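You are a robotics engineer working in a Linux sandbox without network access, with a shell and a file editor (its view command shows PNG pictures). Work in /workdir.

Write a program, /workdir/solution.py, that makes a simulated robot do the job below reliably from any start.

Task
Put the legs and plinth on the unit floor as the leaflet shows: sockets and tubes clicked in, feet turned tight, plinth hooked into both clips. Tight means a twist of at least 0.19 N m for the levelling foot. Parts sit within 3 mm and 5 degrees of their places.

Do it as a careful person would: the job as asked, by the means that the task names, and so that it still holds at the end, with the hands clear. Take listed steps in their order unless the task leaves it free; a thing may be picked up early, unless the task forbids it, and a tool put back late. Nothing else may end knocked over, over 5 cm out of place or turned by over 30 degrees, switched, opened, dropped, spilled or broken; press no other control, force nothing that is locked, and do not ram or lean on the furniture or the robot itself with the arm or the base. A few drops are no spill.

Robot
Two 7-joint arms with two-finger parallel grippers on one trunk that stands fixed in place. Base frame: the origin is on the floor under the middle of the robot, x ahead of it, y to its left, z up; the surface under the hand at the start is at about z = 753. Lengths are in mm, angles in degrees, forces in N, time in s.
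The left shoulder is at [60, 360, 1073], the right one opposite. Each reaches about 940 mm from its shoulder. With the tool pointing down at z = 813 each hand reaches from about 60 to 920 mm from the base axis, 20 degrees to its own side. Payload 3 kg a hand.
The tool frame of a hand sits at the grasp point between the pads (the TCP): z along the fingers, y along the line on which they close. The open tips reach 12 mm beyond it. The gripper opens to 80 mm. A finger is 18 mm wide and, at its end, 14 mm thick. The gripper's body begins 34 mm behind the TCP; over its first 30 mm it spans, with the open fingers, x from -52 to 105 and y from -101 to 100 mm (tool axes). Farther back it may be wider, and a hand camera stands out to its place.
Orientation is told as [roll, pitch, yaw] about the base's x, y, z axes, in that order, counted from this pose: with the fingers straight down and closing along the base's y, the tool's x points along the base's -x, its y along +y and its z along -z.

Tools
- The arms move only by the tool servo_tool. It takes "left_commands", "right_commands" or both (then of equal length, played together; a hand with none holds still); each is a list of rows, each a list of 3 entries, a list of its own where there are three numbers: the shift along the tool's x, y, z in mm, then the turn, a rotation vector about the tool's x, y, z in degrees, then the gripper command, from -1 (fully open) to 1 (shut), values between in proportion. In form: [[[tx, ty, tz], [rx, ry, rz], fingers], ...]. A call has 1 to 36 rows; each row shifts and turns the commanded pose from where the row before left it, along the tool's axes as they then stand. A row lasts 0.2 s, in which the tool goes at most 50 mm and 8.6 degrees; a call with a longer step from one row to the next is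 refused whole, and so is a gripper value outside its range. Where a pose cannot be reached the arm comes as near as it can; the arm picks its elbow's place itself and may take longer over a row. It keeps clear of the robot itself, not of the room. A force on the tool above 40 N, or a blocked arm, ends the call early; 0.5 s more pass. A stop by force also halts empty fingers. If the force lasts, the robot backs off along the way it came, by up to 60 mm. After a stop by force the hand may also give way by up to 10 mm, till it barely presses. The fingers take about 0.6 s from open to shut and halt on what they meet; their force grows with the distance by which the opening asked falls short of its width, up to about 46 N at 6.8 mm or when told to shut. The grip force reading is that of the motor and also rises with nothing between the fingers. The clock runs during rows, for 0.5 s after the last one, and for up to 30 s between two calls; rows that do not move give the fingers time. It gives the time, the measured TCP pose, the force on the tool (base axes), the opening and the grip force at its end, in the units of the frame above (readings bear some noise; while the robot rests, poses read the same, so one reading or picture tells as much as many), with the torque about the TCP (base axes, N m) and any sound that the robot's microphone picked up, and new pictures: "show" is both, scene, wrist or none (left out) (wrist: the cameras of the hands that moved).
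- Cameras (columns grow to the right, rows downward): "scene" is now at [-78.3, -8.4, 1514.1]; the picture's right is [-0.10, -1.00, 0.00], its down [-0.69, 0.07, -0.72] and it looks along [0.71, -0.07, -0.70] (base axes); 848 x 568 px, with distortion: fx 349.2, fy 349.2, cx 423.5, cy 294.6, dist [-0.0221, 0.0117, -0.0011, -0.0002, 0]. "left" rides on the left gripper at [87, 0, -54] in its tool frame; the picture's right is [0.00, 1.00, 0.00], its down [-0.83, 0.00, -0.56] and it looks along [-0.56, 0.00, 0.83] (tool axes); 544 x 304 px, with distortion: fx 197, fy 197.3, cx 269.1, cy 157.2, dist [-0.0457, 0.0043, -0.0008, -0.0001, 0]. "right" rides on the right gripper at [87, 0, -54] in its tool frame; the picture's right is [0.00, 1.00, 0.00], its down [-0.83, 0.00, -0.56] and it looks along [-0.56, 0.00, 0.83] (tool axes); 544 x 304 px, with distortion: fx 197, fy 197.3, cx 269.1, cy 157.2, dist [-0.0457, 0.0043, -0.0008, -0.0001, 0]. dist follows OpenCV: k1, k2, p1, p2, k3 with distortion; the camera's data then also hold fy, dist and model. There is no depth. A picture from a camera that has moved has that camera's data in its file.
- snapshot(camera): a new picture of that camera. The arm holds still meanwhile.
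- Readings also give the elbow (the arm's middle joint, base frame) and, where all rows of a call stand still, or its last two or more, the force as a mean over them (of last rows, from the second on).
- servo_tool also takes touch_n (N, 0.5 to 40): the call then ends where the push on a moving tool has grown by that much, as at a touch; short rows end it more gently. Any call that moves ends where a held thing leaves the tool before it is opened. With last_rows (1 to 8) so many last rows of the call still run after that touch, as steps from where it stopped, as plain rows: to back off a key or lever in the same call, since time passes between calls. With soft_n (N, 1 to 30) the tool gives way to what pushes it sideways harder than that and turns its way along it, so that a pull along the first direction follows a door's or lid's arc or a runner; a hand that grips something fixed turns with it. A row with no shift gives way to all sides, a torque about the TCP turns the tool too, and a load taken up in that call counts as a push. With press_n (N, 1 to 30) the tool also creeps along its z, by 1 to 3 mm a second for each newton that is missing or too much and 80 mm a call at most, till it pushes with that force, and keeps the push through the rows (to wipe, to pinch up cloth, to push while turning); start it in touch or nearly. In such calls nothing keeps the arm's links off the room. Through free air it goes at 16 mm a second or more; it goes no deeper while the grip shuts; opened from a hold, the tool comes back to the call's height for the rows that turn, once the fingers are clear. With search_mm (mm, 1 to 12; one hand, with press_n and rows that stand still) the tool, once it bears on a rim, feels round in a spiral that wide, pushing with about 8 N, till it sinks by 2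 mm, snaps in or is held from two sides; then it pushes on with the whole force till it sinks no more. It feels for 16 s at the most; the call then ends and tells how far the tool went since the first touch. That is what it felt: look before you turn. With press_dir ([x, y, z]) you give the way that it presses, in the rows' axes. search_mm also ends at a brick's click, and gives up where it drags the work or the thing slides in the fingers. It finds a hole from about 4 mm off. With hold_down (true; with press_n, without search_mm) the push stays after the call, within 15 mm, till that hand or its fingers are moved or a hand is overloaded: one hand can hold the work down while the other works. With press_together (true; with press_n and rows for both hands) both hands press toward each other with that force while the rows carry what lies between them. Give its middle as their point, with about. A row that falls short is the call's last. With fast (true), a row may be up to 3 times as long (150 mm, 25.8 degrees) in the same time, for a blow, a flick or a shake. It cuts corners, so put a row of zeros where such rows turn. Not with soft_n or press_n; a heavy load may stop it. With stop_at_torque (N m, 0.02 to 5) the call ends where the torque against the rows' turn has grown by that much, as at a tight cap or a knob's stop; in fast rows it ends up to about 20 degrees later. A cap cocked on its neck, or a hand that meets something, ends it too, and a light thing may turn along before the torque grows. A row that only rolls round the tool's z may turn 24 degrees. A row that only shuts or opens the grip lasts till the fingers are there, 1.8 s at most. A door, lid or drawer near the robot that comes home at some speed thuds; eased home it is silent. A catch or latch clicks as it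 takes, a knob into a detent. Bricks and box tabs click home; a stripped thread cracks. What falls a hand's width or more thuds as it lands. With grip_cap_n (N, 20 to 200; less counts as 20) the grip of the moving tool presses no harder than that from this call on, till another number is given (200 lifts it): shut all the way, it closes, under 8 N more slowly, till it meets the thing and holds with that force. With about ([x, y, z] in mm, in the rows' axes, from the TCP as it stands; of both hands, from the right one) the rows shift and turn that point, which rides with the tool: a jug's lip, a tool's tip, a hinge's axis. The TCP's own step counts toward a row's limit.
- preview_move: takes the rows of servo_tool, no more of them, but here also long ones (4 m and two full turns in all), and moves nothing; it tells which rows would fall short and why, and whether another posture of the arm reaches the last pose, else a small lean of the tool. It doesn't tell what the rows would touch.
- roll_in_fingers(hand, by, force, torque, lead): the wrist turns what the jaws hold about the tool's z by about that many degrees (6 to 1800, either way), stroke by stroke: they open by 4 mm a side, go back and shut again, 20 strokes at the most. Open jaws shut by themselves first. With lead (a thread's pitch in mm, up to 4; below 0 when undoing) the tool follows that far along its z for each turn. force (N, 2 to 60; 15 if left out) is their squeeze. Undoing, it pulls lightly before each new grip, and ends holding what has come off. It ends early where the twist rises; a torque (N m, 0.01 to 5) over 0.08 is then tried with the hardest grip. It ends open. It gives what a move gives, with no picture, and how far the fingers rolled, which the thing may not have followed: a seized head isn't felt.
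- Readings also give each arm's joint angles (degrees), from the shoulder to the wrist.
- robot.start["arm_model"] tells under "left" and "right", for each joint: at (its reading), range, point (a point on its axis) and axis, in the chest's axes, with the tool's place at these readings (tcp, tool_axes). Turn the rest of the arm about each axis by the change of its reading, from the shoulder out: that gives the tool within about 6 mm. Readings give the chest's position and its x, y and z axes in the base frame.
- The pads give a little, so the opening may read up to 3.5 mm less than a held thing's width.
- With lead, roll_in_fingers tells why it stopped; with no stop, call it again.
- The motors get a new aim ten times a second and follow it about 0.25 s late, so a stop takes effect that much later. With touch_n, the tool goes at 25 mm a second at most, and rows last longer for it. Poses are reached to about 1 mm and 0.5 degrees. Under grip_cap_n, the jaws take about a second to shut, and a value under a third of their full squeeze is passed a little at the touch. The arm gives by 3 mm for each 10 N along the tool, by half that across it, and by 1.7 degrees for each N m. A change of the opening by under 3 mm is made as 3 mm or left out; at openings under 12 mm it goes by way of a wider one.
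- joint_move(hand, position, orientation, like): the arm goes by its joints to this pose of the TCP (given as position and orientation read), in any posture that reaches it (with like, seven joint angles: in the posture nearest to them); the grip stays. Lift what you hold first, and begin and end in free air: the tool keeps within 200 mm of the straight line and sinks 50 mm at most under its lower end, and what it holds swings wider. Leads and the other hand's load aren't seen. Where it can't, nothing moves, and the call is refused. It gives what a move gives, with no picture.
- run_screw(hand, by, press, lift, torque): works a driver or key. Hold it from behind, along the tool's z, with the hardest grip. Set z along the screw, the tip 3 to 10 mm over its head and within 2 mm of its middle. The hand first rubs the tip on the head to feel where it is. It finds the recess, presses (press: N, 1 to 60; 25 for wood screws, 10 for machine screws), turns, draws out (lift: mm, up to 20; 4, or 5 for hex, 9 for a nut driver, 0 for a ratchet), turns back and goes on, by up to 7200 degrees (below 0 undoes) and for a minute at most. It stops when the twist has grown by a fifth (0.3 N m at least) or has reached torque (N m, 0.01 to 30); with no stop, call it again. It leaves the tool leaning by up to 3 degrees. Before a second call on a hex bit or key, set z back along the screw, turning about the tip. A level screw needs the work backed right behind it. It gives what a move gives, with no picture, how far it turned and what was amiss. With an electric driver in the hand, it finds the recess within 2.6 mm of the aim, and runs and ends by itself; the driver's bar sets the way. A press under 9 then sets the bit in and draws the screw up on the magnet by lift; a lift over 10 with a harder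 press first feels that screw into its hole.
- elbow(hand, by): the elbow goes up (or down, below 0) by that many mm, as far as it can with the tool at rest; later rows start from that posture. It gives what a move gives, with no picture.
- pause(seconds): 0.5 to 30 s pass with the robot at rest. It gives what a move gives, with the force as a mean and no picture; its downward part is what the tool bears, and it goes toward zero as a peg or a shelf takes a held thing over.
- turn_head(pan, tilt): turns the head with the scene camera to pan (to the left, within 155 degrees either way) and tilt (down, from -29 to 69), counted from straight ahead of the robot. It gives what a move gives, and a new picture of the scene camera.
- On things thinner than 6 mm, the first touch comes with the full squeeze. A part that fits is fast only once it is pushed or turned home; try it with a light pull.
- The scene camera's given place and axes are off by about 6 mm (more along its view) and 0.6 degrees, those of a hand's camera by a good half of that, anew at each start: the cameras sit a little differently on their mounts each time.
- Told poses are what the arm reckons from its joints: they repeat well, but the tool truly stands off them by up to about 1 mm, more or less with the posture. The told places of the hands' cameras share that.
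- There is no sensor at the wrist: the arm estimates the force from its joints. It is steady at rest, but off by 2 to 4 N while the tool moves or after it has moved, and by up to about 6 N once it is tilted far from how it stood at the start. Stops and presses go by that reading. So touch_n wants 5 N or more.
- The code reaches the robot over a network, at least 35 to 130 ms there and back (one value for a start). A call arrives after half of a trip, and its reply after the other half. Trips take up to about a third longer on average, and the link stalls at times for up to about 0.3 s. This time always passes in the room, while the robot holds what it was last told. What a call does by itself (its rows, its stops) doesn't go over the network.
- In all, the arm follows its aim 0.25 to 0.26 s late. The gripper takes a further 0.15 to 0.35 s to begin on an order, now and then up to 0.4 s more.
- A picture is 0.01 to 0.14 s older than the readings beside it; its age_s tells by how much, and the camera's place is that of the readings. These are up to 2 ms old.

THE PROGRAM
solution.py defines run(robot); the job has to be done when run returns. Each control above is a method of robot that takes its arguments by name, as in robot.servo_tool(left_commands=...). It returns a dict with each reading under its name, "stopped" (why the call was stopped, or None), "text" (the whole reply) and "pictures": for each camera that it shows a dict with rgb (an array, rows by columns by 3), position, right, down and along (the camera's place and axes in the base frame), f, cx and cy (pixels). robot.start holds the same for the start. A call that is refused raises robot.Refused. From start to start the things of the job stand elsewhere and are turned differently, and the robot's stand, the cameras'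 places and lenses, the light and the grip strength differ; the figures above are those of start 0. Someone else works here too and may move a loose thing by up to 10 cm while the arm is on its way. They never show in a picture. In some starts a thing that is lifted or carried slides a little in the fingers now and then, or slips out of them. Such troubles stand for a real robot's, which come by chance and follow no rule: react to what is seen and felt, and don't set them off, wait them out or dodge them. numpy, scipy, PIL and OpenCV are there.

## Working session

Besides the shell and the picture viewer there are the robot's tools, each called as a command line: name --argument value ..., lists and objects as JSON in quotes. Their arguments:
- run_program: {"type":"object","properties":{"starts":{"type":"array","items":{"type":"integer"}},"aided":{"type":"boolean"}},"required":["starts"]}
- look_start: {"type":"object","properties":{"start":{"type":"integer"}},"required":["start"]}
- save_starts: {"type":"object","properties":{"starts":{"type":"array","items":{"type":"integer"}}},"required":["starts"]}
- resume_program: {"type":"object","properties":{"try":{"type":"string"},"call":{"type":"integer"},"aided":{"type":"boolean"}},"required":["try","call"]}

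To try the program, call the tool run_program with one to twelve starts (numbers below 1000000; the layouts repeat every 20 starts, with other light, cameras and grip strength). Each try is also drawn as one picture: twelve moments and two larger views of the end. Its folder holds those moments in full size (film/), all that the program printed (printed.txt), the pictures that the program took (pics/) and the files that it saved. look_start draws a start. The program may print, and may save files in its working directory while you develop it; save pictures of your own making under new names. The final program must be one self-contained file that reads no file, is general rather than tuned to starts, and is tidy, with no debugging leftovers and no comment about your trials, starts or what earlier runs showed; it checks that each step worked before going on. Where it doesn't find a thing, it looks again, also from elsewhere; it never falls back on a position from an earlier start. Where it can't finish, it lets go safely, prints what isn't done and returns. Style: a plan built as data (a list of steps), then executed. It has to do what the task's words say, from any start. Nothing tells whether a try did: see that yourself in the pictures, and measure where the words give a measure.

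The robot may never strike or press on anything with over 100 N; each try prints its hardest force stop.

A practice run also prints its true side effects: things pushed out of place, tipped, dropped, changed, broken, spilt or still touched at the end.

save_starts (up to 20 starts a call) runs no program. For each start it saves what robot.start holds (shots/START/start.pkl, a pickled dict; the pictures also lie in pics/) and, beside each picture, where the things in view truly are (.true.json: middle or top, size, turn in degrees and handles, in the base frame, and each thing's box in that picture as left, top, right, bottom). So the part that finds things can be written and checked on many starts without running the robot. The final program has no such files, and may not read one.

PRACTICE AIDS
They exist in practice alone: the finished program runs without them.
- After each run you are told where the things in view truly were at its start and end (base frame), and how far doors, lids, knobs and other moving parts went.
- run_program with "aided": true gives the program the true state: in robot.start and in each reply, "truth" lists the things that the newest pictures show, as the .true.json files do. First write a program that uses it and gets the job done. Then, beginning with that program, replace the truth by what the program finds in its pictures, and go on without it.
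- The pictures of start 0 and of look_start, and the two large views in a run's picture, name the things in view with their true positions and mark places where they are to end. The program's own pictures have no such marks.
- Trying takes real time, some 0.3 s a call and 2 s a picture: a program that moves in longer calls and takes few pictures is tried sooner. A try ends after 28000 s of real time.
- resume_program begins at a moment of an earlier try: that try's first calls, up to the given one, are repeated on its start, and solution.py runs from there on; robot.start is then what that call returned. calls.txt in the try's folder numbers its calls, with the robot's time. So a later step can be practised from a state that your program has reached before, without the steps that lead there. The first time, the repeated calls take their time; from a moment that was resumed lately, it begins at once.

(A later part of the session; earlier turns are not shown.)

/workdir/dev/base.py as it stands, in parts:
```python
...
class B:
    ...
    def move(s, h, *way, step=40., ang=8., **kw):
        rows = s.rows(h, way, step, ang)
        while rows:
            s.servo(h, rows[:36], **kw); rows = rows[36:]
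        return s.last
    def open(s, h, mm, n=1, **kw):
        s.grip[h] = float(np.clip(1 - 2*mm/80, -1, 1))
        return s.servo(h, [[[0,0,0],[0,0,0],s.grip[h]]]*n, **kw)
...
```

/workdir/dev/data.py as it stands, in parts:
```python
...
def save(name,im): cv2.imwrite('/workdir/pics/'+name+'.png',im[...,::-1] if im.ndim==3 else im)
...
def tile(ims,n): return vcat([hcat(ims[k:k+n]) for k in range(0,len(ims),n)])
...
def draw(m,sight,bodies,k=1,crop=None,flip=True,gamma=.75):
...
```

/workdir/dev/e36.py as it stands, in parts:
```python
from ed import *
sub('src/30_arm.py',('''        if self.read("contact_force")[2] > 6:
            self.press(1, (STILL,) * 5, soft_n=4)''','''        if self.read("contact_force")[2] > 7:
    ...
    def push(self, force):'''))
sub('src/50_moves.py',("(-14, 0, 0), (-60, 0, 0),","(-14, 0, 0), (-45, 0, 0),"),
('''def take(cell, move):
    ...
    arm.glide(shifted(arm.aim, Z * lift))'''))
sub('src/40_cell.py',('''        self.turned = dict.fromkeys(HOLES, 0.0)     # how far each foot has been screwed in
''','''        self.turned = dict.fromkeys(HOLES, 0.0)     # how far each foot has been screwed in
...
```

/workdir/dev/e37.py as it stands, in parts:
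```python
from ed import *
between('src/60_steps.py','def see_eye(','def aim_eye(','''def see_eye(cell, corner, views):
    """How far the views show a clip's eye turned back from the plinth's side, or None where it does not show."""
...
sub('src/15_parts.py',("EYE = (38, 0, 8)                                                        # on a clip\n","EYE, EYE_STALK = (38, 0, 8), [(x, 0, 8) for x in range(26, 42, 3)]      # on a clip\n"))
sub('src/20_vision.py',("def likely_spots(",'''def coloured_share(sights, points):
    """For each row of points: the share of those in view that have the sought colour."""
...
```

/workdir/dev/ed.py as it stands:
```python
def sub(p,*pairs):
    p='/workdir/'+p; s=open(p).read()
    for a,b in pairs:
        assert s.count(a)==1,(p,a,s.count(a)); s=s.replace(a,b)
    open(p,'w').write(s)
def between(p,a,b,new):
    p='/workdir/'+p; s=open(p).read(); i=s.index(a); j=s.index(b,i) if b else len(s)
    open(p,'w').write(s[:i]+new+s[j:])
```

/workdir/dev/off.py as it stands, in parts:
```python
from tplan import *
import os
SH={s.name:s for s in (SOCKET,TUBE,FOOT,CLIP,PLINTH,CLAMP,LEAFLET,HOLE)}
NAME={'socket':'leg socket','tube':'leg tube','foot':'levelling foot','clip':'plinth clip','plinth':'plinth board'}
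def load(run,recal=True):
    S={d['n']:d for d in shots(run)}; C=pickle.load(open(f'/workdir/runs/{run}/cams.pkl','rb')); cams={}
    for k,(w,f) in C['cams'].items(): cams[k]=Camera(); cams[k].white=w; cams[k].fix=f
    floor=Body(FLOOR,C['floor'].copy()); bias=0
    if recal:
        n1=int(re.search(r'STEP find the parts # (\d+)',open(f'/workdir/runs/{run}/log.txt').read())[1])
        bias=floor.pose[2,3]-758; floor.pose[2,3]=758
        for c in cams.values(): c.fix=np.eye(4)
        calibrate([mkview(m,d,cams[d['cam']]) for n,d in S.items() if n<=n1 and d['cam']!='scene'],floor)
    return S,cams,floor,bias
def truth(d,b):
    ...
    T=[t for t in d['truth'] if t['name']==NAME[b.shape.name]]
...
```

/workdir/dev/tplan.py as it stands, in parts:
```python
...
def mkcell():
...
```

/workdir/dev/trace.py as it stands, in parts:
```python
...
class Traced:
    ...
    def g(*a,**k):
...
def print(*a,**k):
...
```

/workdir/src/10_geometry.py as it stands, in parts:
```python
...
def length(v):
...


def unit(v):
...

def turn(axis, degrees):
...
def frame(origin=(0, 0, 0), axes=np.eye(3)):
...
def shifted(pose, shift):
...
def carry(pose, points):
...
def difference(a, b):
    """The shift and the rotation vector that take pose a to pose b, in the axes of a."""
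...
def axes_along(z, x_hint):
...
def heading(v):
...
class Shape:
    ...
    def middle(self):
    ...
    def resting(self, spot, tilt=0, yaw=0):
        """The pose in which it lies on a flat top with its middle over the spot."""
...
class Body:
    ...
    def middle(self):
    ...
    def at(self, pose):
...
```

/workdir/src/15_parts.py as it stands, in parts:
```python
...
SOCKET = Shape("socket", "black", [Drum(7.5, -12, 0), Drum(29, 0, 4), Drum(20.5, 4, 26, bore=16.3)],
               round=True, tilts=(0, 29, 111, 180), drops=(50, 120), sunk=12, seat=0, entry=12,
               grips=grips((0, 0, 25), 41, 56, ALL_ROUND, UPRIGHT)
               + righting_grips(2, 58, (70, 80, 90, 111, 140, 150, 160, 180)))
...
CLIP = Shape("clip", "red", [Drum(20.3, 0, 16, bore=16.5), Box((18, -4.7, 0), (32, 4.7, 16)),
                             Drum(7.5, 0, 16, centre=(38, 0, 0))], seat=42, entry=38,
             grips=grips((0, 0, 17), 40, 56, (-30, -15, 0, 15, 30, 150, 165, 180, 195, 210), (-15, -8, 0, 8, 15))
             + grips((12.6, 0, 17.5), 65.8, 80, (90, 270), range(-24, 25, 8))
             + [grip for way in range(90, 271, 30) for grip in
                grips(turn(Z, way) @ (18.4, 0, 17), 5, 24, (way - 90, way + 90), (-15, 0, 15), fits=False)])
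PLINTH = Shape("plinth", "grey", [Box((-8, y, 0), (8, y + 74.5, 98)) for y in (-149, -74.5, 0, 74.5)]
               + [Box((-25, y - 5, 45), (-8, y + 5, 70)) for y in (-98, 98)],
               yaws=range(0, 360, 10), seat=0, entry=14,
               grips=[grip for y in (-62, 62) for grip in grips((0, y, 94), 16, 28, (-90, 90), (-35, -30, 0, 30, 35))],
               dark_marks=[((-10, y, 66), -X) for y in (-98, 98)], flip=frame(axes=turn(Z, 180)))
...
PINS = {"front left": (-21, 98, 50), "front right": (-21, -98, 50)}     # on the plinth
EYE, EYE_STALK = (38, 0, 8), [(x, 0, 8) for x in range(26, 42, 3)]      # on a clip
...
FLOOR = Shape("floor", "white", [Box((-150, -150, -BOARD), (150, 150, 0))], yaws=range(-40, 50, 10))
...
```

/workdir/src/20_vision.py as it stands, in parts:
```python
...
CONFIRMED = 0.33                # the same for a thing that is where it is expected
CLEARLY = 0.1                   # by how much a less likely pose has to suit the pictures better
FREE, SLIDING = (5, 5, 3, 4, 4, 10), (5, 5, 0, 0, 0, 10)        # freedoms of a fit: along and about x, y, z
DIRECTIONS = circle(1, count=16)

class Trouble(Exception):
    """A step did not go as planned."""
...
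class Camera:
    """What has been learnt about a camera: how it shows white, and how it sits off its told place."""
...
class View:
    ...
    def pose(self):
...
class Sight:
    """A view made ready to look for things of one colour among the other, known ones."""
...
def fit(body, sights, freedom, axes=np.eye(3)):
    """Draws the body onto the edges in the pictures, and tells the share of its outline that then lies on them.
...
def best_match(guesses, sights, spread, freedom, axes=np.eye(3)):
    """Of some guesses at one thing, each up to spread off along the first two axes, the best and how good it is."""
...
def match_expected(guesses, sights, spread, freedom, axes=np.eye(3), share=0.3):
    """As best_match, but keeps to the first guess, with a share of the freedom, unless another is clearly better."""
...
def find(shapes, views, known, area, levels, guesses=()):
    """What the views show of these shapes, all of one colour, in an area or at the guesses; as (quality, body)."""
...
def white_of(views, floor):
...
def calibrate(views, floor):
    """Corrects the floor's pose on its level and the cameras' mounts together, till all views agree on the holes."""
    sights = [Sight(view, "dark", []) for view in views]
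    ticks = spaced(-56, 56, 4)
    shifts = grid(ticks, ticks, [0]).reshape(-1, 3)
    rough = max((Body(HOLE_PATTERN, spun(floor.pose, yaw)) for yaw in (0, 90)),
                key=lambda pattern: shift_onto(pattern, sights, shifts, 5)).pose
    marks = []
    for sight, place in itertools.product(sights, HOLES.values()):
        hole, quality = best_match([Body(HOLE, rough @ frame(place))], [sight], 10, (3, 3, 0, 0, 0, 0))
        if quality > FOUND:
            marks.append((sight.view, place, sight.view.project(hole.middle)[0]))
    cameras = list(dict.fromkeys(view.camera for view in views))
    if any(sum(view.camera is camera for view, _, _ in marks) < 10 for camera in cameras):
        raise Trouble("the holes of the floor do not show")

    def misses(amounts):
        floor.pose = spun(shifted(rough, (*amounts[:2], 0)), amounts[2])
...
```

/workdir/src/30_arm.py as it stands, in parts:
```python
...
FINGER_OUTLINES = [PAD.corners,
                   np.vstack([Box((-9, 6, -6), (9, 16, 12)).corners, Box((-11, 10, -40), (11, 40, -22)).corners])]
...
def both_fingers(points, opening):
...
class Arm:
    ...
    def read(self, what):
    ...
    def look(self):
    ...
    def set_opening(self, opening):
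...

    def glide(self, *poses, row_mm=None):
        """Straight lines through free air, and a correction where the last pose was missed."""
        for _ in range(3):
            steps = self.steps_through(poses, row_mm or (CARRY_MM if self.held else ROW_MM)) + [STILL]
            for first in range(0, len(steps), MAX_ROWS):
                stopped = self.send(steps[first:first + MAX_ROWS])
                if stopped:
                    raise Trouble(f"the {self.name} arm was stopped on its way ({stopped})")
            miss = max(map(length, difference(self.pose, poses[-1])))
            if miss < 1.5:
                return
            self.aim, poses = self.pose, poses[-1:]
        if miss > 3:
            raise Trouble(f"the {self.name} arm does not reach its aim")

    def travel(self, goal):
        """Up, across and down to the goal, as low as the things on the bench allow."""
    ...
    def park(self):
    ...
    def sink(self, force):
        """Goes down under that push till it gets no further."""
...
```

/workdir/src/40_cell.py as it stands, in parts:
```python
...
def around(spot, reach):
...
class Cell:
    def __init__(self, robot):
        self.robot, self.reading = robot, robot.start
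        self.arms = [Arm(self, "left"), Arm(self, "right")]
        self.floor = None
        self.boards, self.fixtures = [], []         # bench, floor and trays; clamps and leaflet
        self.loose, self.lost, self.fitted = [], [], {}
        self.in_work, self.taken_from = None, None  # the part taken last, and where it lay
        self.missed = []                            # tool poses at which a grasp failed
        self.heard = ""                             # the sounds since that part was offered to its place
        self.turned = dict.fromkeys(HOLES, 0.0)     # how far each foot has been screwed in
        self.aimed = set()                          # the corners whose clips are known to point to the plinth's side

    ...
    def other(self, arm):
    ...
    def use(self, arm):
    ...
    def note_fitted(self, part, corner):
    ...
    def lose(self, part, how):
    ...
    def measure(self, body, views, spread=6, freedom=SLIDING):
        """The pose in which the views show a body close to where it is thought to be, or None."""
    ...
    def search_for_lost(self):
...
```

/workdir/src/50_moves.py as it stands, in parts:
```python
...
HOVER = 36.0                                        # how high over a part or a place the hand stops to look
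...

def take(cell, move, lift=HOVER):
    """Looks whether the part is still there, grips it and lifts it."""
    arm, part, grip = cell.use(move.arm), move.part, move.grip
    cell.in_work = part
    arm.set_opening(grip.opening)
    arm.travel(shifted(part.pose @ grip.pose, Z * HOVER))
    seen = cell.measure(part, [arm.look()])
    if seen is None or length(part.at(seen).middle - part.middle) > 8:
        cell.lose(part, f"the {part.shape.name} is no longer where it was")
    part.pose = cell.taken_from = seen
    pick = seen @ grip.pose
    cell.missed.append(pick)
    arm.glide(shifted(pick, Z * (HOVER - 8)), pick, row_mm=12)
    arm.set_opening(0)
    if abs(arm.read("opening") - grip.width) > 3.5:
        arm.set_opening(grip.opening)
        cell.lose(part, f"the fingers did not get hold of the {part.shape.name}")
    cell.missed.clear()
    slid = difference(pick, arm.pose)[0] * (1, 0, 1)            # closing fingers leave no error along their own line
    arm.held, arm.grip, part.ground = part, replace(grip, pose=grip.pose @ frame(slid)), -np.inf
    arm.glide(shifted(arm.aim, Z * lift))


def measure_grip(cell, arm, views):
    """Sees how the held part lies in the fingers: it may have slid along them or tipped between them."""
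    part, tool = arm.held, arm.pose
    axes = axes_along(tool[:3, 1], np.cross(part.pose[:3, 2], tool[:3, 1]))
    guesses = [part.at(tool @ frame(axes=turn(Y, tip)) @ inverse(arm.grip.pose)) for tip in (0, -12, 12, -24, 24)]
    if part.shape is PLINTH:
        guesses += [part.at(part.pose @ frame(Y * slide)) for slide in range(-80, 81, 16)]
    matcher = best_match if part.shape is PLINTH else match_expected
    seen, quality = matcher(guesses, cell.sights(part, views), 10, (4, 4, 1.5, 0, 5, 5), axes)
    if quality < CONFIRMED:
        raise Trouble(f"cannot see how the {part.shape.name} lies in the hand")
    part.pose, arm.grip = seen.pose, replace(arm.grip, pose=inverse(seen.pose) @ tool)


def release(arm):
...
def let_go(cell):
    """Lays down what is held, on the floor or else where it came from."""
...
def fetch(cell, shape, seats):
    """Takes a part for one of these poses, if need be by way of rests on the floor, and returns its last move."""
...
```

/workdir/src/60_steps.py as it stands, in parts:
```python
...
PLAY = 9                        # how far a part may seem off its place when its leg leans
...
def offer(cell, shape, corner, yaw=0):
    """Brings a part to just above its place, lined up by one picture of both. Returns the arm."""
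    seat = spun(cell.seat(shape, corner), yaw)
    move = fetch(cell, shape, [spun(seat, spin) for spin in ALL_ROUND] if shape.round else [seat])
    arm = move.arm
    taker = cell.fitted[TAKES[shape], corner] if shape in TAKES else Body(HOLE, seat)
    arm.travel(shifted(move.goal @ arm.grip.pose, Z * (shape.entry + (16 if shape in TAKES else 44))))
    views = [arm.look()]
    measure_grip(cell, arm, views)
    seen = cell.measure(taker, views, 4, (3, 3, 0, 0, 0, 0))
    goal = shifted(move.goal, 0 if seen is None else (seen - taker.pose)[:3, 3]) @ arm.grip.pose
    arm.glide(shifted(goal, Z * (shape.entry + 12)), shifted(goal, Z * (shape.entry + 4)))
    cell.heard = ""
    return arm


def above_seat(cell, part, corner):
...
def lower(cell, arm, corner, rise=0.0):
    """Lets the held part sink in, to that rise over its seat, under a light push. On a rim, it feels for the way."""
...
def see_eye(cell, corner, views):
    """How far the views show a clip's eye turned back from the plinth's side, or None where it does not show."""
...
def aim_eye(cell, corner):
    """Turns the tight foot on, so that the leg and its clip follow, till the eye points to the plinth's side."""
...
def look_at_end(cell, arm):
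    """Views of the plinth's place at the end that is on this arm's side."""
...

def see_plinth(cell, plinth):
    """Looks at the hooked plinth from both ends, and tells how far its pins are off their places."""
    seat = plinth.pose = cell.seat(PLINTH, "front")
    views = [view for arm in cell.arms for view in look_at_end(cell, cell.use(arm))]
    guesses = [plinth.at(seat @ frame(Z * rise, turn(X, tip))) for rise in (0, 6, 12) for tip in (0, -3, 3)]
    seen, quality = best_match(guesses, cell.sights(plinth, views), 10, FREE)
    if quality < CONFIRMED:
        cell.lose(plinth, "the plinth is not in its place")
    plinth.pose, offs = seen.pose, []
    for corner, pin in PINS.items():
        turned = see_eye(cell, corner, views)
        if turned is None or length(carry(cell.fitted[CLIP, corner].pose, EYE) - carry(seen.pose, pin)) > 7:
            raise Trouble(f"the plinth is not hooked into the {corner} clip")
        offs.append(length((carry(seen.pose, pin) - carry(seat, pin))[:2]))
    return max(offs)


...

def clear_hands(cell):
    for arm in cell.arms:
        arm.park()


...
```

```bash
cd /workdir/dev && python3 - <<'EOF'
from ed import *
sub('src/30_arm.py',('''    def glide(self, *poses, row_mm=None):
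        """Straight lines through free air, and a correction where the last pose was missed."""''',
'''    def glide(self, *poses, row_mm=None, within=1.5):
        """Straight lines through free air, and corrections where the last pose is missed by more than within."""'''),
("            if miss < 1.5:\n","            if miss < within:\n"))
sub('src/40_cell.py',('''        self.missed = []    ''','''        self.last_arm = None                        # the arm that took it
        self.missed = []    '''))
between('src/50_moves.py','def take(cell, move','def measure_grip','''def grasp(cell, arm, part, grip):
    """From above a part: goes down with open fingers and shuts them on it."""
    pick = part.pose @ grip.pose
    cell.missed.append(pick)
    arm.glide(shifted(pick, Z * (HOVER - 8)), pick, row_mm=12)
    arm.set_opening(0)
    if abs(arm.read("opening") - grip.width) > 3.5:
        arm.set_opening(grip.opening)
        cell.lose(part, f"the fingers did not get hold of the {part.shape.name}")
    cell.missed.clear()
    cell.last_arm, cell.taken_from = arm, part.pose
    slid = difference(pick, arm.pose)[0] * (1, 0, 1)            # closing fingers leave no error along their own line
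    arm.held, arm.grip, part.ground = part, replace(grip, pose=grip.pose @ frame(slid)), -np.inf


def take(cell, move):
    """Looks whether the part is still there, grips it and lifts it."""
    arm, part, grip = cell.use(move.arm), move.part, move.grip
    cell.in_work = part
    arm.set_opening(grip.opening)
    arm.travel(shifted(part.pose @ grip.pose, Z * HOVER))
    seen = cell.measure(part, [arm.look()])
    if seen is None or length(part.at(seen).middle - part.middle) > 8:
        cell.lose(part, f"the {part.shape.name} is no longer where it was")
    part.pose = seen
    grasp(cell, arm, part, grip)
    arm.glide(shifted(arm.aim, Z * HOVER))


''')
between('src/60_steps.py','def see_plinth(','def clear_hands','''def error_of(cell, views, corners):
    """How far the views show the sockets at these corners, which cannot move, off their places."""
    sockets = [cell.fitted[SOCKET, corner] for corner in corners]
    seen = [cell.measure(socket, views, 3, SHIFTING) for socket in sockets]
    shifts = [(pose - socket.pose)[:3, 3] for pose, socket in zip(seen, sockets) if pose is not None]
    return np.mean(shifts or [np.zeros(3)], axis=0)


def see_plinth(cell, plinth):
    """Looks at the plinth from both ends. Tells how far it is off its place, or None unless it is in both clips."""
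    seat = cell.seat(PLINTH, "front")
    if any(arm.held for arm in cell.arms) or length((plinth.pose - seat)[:3, 3]) > PLAY:
        return None
    views = [view for arm in cell.arms for view in look_at_end(cell, cell.use(arm))]
    sights = cell.sights(plinth, views)
    guesses = [plinth.at(seat @ frame(Z * rise, turn(X, tip))) for rise in (0, 6, 12) for tip in (0, -3, 3)]
    seen, quality = best_match(guesses, sights, 10, FREE)
    if quality < CONFIRMED:
        cell.lose(plinth, "the plinth is not in its place")
    for corner, pin in PINS.items():
        turned = see_eye(cell, corner, views)
        if turned is None or length(carry(cell.fitted[CLIP, corner].pose, EYE) - carry(seen.pose, pin)) > 7:
            plinth.pose = seen.pose
            return None
    seen.pose = frame((*seen.pose[:2, 3], seat[2, 3]), turn(Z, heading(seen.pose[:3, 0])))
    fit(seen, sights, (3, 3, 0, 0, 0, 2))
    return (seen.pose - seat)[:3, 3] - error_of(cell, views, PINS)


def lower_plinth(cell):
    """One hand carries the plinth; the other one's camera tells how it hangs in the fingers."""
    seat = cell.seat(PLINTH, "front")
    if cell.aimed != set(PINS):                 # a failed hooking may have turned the clips
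        fetch(cell, PLINTH, [seat])
        let_go(cell)
        for corner in PINS:
            aim_eye(cell, corner)
    arm = fetch(cell, PLINTH, [seat]).arm
    watcher = cell.other(arm)
    arm.travel(shifted(seat @ arm.grip.pose, Z * (PLINTH.entry + 12)))
    views = look_at_end(cell, watcher)
    measure_grip(cell, arm, views)
    goal = shifted(seat, error_of(cell, views, ["front " + watcher.name]))
    watcher.park()
    arm.glide(shifted(goal @ arm.grip.pose, Z * (PLINTH.entry + 4)), within=0.6)
    cell.aimed.clear()
    lower(cell, arm, "front")
    if above_seat(cell, arm.held, "front") > 5:
        raise Trouble("the plinth's pins did not go into the eyes")
    release(arm)


def shift_plinth(cell, plinth, shift):
    """Grips the hooked plinth as it was held before, and moves it within the play of its pins."""
    arm, goal = cell.use(cell.last_arm), shifted(plinth.pose, shift)
    arm.travel(shifted(plinth.pose @ arm.grip.pose, Z * HOVER))
    grasp(cell, arm, plinth, arm.grip)
    arm.glide(shifted(goal @ arm.grip.pose, 2 * Z), within=0.6)
    arm.sink(8)
    release(arm)


def hook_plinth(cell):
    for allowed in (1.4, 1.4, 1.6, 2.0, 2.5):
        cell.search_for_lost()
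        plinth = next(part for part in cell.loose if part.shape is PLINTH)
        off = see_plinth(cell, plinth)
        if off is None:
            lower_plinth(cell)
        elif length(off) < allowed:
            return cell.note_fitted(plinth, "front")
        else:
            shift_plinth(cell, plinth, -off)
    raise Trouble("the plinth does not stay in its place")


''')
sub('src/20_vision.py',('''FREE, SLIDING = (5, 5, 3, 4, 4, 10), (5, 5, 0, 0, 0, 10)        # freedoms of a fit: along and about x, y, z
''','''FREE = (5, 5, 3, 4, 4, 10)      # the freedoms of a fit: along and about x, y, z
SLIDING, SHIFTING = (5, 5, 0, 0, 0, 10), (3, 3, 0, 0, 0, 0)
'''),("[sight], 10, (3, 3, 0, 0, 0, 0))","[sight], 10, SHIFTING)"))
sub('src/60_steps.py',("cell.measure(taker, views, 4, (3, 3, 0, 0, 0, 0))","cell.measure(taker, views, 4, SHIFTING)"))
EOF
cat > raw.py <<'EOF'
"""views from the pics folder of a run made with the final build"""
from off import *
import json
def rawview(run,name,cam,opening=80):
    p=json.load(open(f'/workdir/runs/{run}/pics/{name}.json')); p['rgb']=cv2.imread(f'/workdir/runs/{run}/pics/{name}.png')[...,::-1].copy()
    d,a=np.array(p['down']),np.array(p['along']); x,z=unit(-.83*d-.56*a),unit(-.56*d+.83*a); T=frame(p['position']-87*x+54*z,axes_along(z,x))
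    return View(p,cam,[carry(T,f) for c in FINGER_OUTLINES for f in both_fingers(c,opening)])
def rawcell(run):
    names=sorted(f.split('/')[-1][:-4] for f in glob.glob(f'/workdir/runs/{run}/pics/*.png') if 'scene' not in f and '/000' not in f)
    cams={'left':Camera(),'right':Camera()}; floor=Body(FLOOR,frame((720,-60,758.3)),740.3)
    V={h:[rawview(run,n,cams[h]) for n in names[:12] if n.endswith(h)] for h in cams}
    for h in cams: cams[h].white=white_of(V[h],floor)
    calibrate(V['left']+V['right'],floor); c=mkcell(); c.floor=floor
    return c,cams,names[12:]
EOF
cat > t702.py <<'EOF'
from raw import *
run='024_start702'; c,cams,names=rawcell(run); c.loose=[b for b in c.loose if not(b.shape is SOCKET and b.middle[0]<620)]
V={n:rawview(run,n,cams[n[4:]],80 if 'left' in n else 76) for n in names[7:]}; N=list(V); spot=np.array([624,114,767.])
def d(b): return f'{b.middle} tilt {b.tilt:.0f} head {heading(b.pose[:3,2]):.0f}'
def broad(shape,spot,levels): return [Body(shape,shape.resting((*spot[:2],l),t,y),min(levels)) for l in np.linspace(*levels,3) for t in range(15,180,15) for y in range(0,360,24)]
for k in range(0,len(N),6):
    sv,cl,tk=[V[n] for n in N[k:k+3]],[V[n] for n in N[k+3:k+5]],V[N[k+5]]
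    f=find([SOCKET],sv,c.things,around(spot,220),c.levels); g=find([SOCKET],cl,c.things,around(spot,30),c.levels,[f[0][1].at(f[0][1].pose)])
    print(N[k],'survey',d(f[0][1]),round(f[0][0],2),'| close',d(g[0][1]),round(g[0][0],2))
    for nm,vs in (('close',cl),('all',sv+cl)):
        t=time.time(); b,q=best_match(broad(SOCKET,g[0][1].middle,c.levels),[Sight(v,'black',c.things) for v in vs],12,FREE); t=time.time()-t
        s,q2=match_expected([b.at(b.pose)],[Sight(tk,'black',c.things)],6,SLIDING); print('    broad',nm,d(b),round(q,2),f'{t:.1f}s','take',s.middle,round(q2,2))
save('t',tile([draw(m,Sight(v,'black',c.things),[b],4,170) for v in sv+cl+[tk]],3))
EOF
OMP_NUM_THREADS=1 python3 t702.py
```

```text
104_left survey [620.98 119.11 778.55] tilt 29 head 133 0.68 | close [619.58 118.68 778.55] tilt 29 head 148 0.61
    broad close [623.06 114.72 768.04] tilt 152 head -91 0.78 1.4s take [625.64 111.63 768.04] 0.78
    broad all [623.18 114.54 767.72] tilt 152 head -90 0.8 2.9s take [625.54 111.64 767.72] 0.78
133_left survey [620.07 118.83 778.55] tilt 29 head 146 0.66 | close [619.62 118.08 778.55] tilt 29 head 147 0.65
    broad close [623.02 114.26 768.38] tilt 152 head -89 0.82 1.3s take [625.88 111.21 768.38] 0.69
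    broad all [623.06 114.28 767.92] tilt 151 head -89 0.82 2.9s take [625.79 111.32 767.92] 0.71
162_left survey [620.1  118.54 778.55] tilt 29 head 144 0.67 | close [619.67 118.17 778.55] tilt 29 head 149 0.64
    broad close [622.97 114.52 768.75] tilt 152 head -92 0.82 1.3s take [625.68 111.52 768.75] 0.72
    broad all [623.08 114.49 768.4 ] tilt 151 head -90 0.82 2.8s take [625.56 111.65 768.4 ] 0.72
191_left survey [620.37 118.63 778.55] tilt 29 head 139 0.68 | close [619.44 117.96 778.55] tilt 29 head 149 0.64
    broad close [623.11 114.06 767.86] tilt 156 head -91 0.8 1.3s take [625.54 110.87 767.86] 0.65
    broad all [622.93 114.19 768.26] tilt 152 head -90 0.83 2.9s take [625.66 111.1  768.26] 0.69
218_left survey [620.27 118.44 778.55] tilt 29 head 138 0.66 | close [619.7  118.24 778.55] tilt 29 head 149 0.64
    broad close [623.12 114.32 768.1 ] tilt 152 head -91 0.8 1.3s take [625.09 110.77 768.1 ] 0.64
    broad all [623.14 114.22 767.96] tilt 152 head -90 0.81 2.9s take [625.09 110.87 767.96] 0.65
```

View /workdir/pics/t.png

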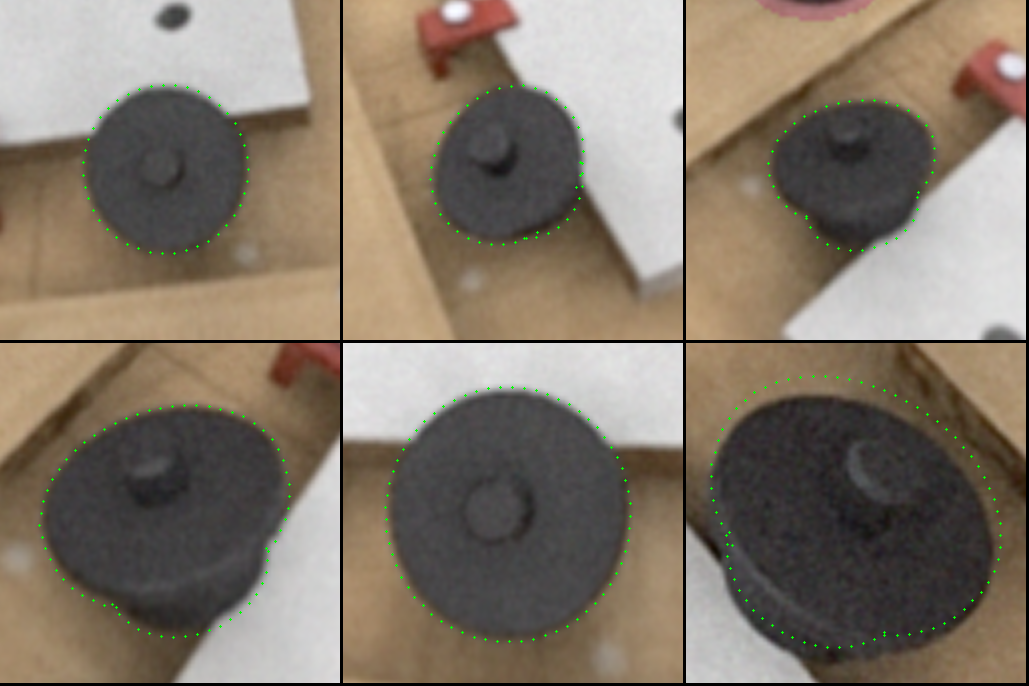

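```bash
cd /workdir && ls && wc -l src/* && cat src/40_cell.py
```

```text
dev
pics
runs
shots
solution.py
src
src_old
start0
  212 src/10_geometry.py
   66 src/15_parts.py
  360 src/20_vision.py
  233 src/30_arm.py
  182 src/40_cell.py
  178 src/50_moves.py
  353 src/60_steps.py
 1584 total

# ---------------------------------------------------------------------------- what is known of the bench

ROUGH_LEVEL = 753                                   # of the work's top, till a hand has felt it
WORK_AREA = ((350, -600), (1000, 600))
OVER_FLOOR = ((270, 0, -105), (270, 30, -60), (330, 0, 0), (225, 0, 20), (270, 30, 60), (270, 0, 105))
SURVEY = ((300, 10, 70), (300, 10, 0), (300, 10, -70))
SECOND_SURVEY = ((240, 25, -100), (240, 0, 30), (240, 25, 100))
CLOSE_BY = ((190, 10, -60), (190, 10, 60))


def around(spot, reach):
    return spot[:2] - reach, spot[:2] + reach


class Cell:
    def __init__(self, robot):
        self.robot, self.reading = robot, robot.start
        self.arms = [Arm(self, "left"), Arm(self, "right")]
        self.floor = None
        self.boards, self.fixtures = [], []         # bench, floor and trays; clamps and leaflet
        self.loose, self.lost, self.fitted = [], [], {}
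        self.in_work, self.taken_from = None, None  # the part taken last, and where it lay
        self.last_arm = None                        # the arm that took it
        self.missed = []                            # tool poses at which a grasp failed
        self.heard = ""                             # the sounds since that part was offered to its place
        self.turned = dict.fromkeys(HOLES, 0.0)     # how far each foot has been screwed in
        self.aimed = set()                          # the corners whose clips are known to point to the plinth's side

    @property
    def levels(self):
        return [self.floor.pose[2, 3], self.floor.pose[2, 3] - BOARD]

    @property
    def things(self):
        return self.fixtures + self.loose + list(self.fitted.values())

    def other(self, arm):
        return self.arms[1 - self.arms.index(arm)]

    def obstacles(self, arm):
        other_hand = Body(HAND_ROOM, self.other(arm).pose)
        return [body for body in self.boards + self.things if body is not arm.held] + [other_hand]

    def use(self, arm):
        self.other(arm).park()
        return arm

    def nearest_arm(self, spot):
        return self.use(min(self.arms, key=lambda arm: length(spot - arm.shoulder)))

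    def seat(self, shape, corner):
        return shifted(self.floor.pose @ frame(PLACES[corner]), Z * shape.seat)

    def note_fitted(self, part, corner):
        self.loose.remove(part)
        self.fitted[part.shape, corner] = part
        self.heard = ""

    def lose(self, part, how):
        self.loose.remove(part)
        self.lost.append(part)
        raise Trouble(how)

    def add_board(self, low, high):
        self.boards.append(Body(Shape("board", "wood", [Box(tuple(low), tuple(high))]), self.floor.pose))

    # -- looking

    def sights(self, body, views):
        if not views:
            raise Trouble(f"no camera gets near enough to the {body.shape.name}")
        others = [thing for thing in self.things if thing is not body]
        return [Sight(view, body.shape.colour, others) for view in views]

    def measure(self, body, views, spread=6, freedom=SLIDING):
        """The pose in which the views show a body close to where it is thought to be, or None."""
        seen, quality = match_expected([body.at(body.pose)], self.sights(body, views), spread, freedom,
                                       share=0.15 if body.shape is PLINTH else 0.3)
        return seen.pose if quality > CONFIRMED else None

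    def missing(self, shape):
        return NEEDED[shape] - sum(thing.shape is shape for thing in self.things)

    def take_stock(self, looks):
        """Adds the missing parts that show best in these looks, each of (views, area)."""
        for shapes in ([PLINTH], [SOCKET, FOOT], [TUBE], [CLIP]):
            shapes = [shape for shape in shapes if self.missing(shape)]
            found = [entry for views, area in looks if shapes and views
                     for entry in find(shapes, views, self.things, area, self.levels, self.half_fitted(shapes))]
            for _, part in sorted(found, key=lambda entry: -entry[0]):
                if self.missing(part.shape) and all(length(part.middle - twin.middle) > 15 for twin in self.loose):
                    self.loose.append(part)

    def half_fitted(self, shapes):
        """Where a lost part would be if it had dropped into the place that it was meant for."""
        return [Body(part.shape, spun(shifted(self.seat(part.shape, corner), Z * rise), yaw), self.levels[0])
                for part in self.lost for corner in (["front"] if part.shape is PLINTH else HOLES)
                for rise in (2, 7, 12) for yaw in ([0] if part.shape.round else part.shape.yaws)
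                if part.shape in shapes and (part.shape, corner) not in self.fitted]

    def search(self, spots):
        """Looks for missing parts round each spot in turn, then once more from elsewhere."""
        spots = [*spots, *carry(self.floor.pose, [(x, y, 0) for x in (-70, 90) for y in (0, 280, -280)])]
        for stations, spot in itertools.product((SURVEY, SECOND_SURVEY), spots):
            if not any(map(self.missing, NEEDED)):
                break
            arm, before = self.nearest_arm(spot), list(self.loose)
            self.take_stock([(arm.look_round(spot, stations), around(spot, 220))])
            for part in [part for part in self.loose if part not in before]:
                self.inspect(part)
        if any(map(self.missing, NEEDED)):
            raise Trouble("cannot find " + " and ".join(f"a {shape.name}" for shape in NEEDED if self.missing(shape)))
        self.lost.clear()

    def search_for_lost(self):
        self.search([np.r_[part.middle[:2], self.levels[0]] for part in self.lost])

    def inspect(self, part):
        """Takes a close look at a part seen from afar, and strikes it off if it is not there."""
        views = self.nearest_arm(part.middle).look_round(part.middle, CLOSE_BY)
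        self.in_work = part
        if views:
            self.loose.remove(part)
            for _, seen in find([part.shape], views, self.things, around(part.middle, 30), self.levels, [part])[:1]:
                self.loose.append(seen)
                self.in_work = seen


def feel_level(arm, spot):
    """The height of the top at a spot, felt with the fingertips."""
    start = arm.posed(spot + Z * (FINGERTIP + 30))
    arm.travel(start)
    if not arm.feel(55):
        raise Trouble("the fingers do not feel the unit floor")
    level = arm.pose[2, 3] - FINGERTIP
    arm.glide(start)
    return level


def find_floor(cell):
    """Finds the floor roughly from the head, then exactly by touch and hand cameras; notes what stands round it."""
    for arm in cell.arms:
        arm.park()
    for pan in (0, 30, -30):
        scene = View(cell.robot.turn_head(pan=pan, tilt=45)["pictures"]["scene"], Camera())
        lightness = scene.rgb.min(axis=2)
        scene.camera.white = np.median(scene.rgb[lightness >= np.percentile(lightness, 95)], axis=0)
        found = find([FLOOR], [scene], [], WORK_AREA, [ROUGH_LEVEL - BOARD])
        if found:
            break
    else:
        raise Trouble("cannot find the unit floor")
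    floor, views = found[0][1], {}
    scene.camera.white, from_head = white_of([scene], floor), floor.middle
    level = feel_level(cell.nearest_arm(from_head), np.r_[from_head[:2], ROUGH_LEVEL])
    floor.pose = frame((*from_head[:2], level), turn(Z, heading(floor.pose[:3, 0])))
    for arm in cell.arms:
        views[arm] = cell.use(arm).look_round(floor.pose[:3, 3], OVER_FLOOR)
        arm.camera.white = white_of(views[arm], floor)
    calibrate(sum(views.values(), []), floor)
    cell.floor, cell.boards, floor.ground = floor, [floor], floor.pose[2, 3] - BOARD
    cell.add_board((-3000, -3000, -100), (3000, 3000, -BOARD))
    seen, true = unit(carry(inverse(scene.told), [from_head, floor.middle]))
    scene.camera.fix = frame(axes=turn(np.cross(seen, true), np.degrees(1)))
    leaflets = find([LEAFLET], [scene], [floor], around(floor.middle + 300 * X, 350), [floor.ground])[:1]
    clamps = find([CLAMP], sum(views.values(), [])[2::3], [], around(floor.middle, 200), [floor.ground])[:2]
    cell.fixtures = [body for _, body in leaflets + clamps]


def find_parts(cell):
    """Each hand looks over its side of the bench; the parts on each side mark out a tray."""
    spots = {arm: cell.floor.pose[:3, 3] + Y * arm.side * 320 for arm in reversed(cell.arms)}
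    cell.take_stock([(cell.use(arm).look_round(spot, SURVEY), around(spot, 220)) for arm, spot in spots.items()])
    cell.search([])
    for side in (1, -1):
        corners = [carry(inverse(cell.floor.pose) @ part.pose, part.shape.corners) for part in cell.loose]
        corners = [points for points in corners if side * points[:, 1].mean() > 0]
        if corners:
            flat = np.vstack(corners)[:, :2]
            cell.add_board((*flat.min(axis=0) - 20, -BOARD), (*flat.max(axis=0) + 20, 0))
```

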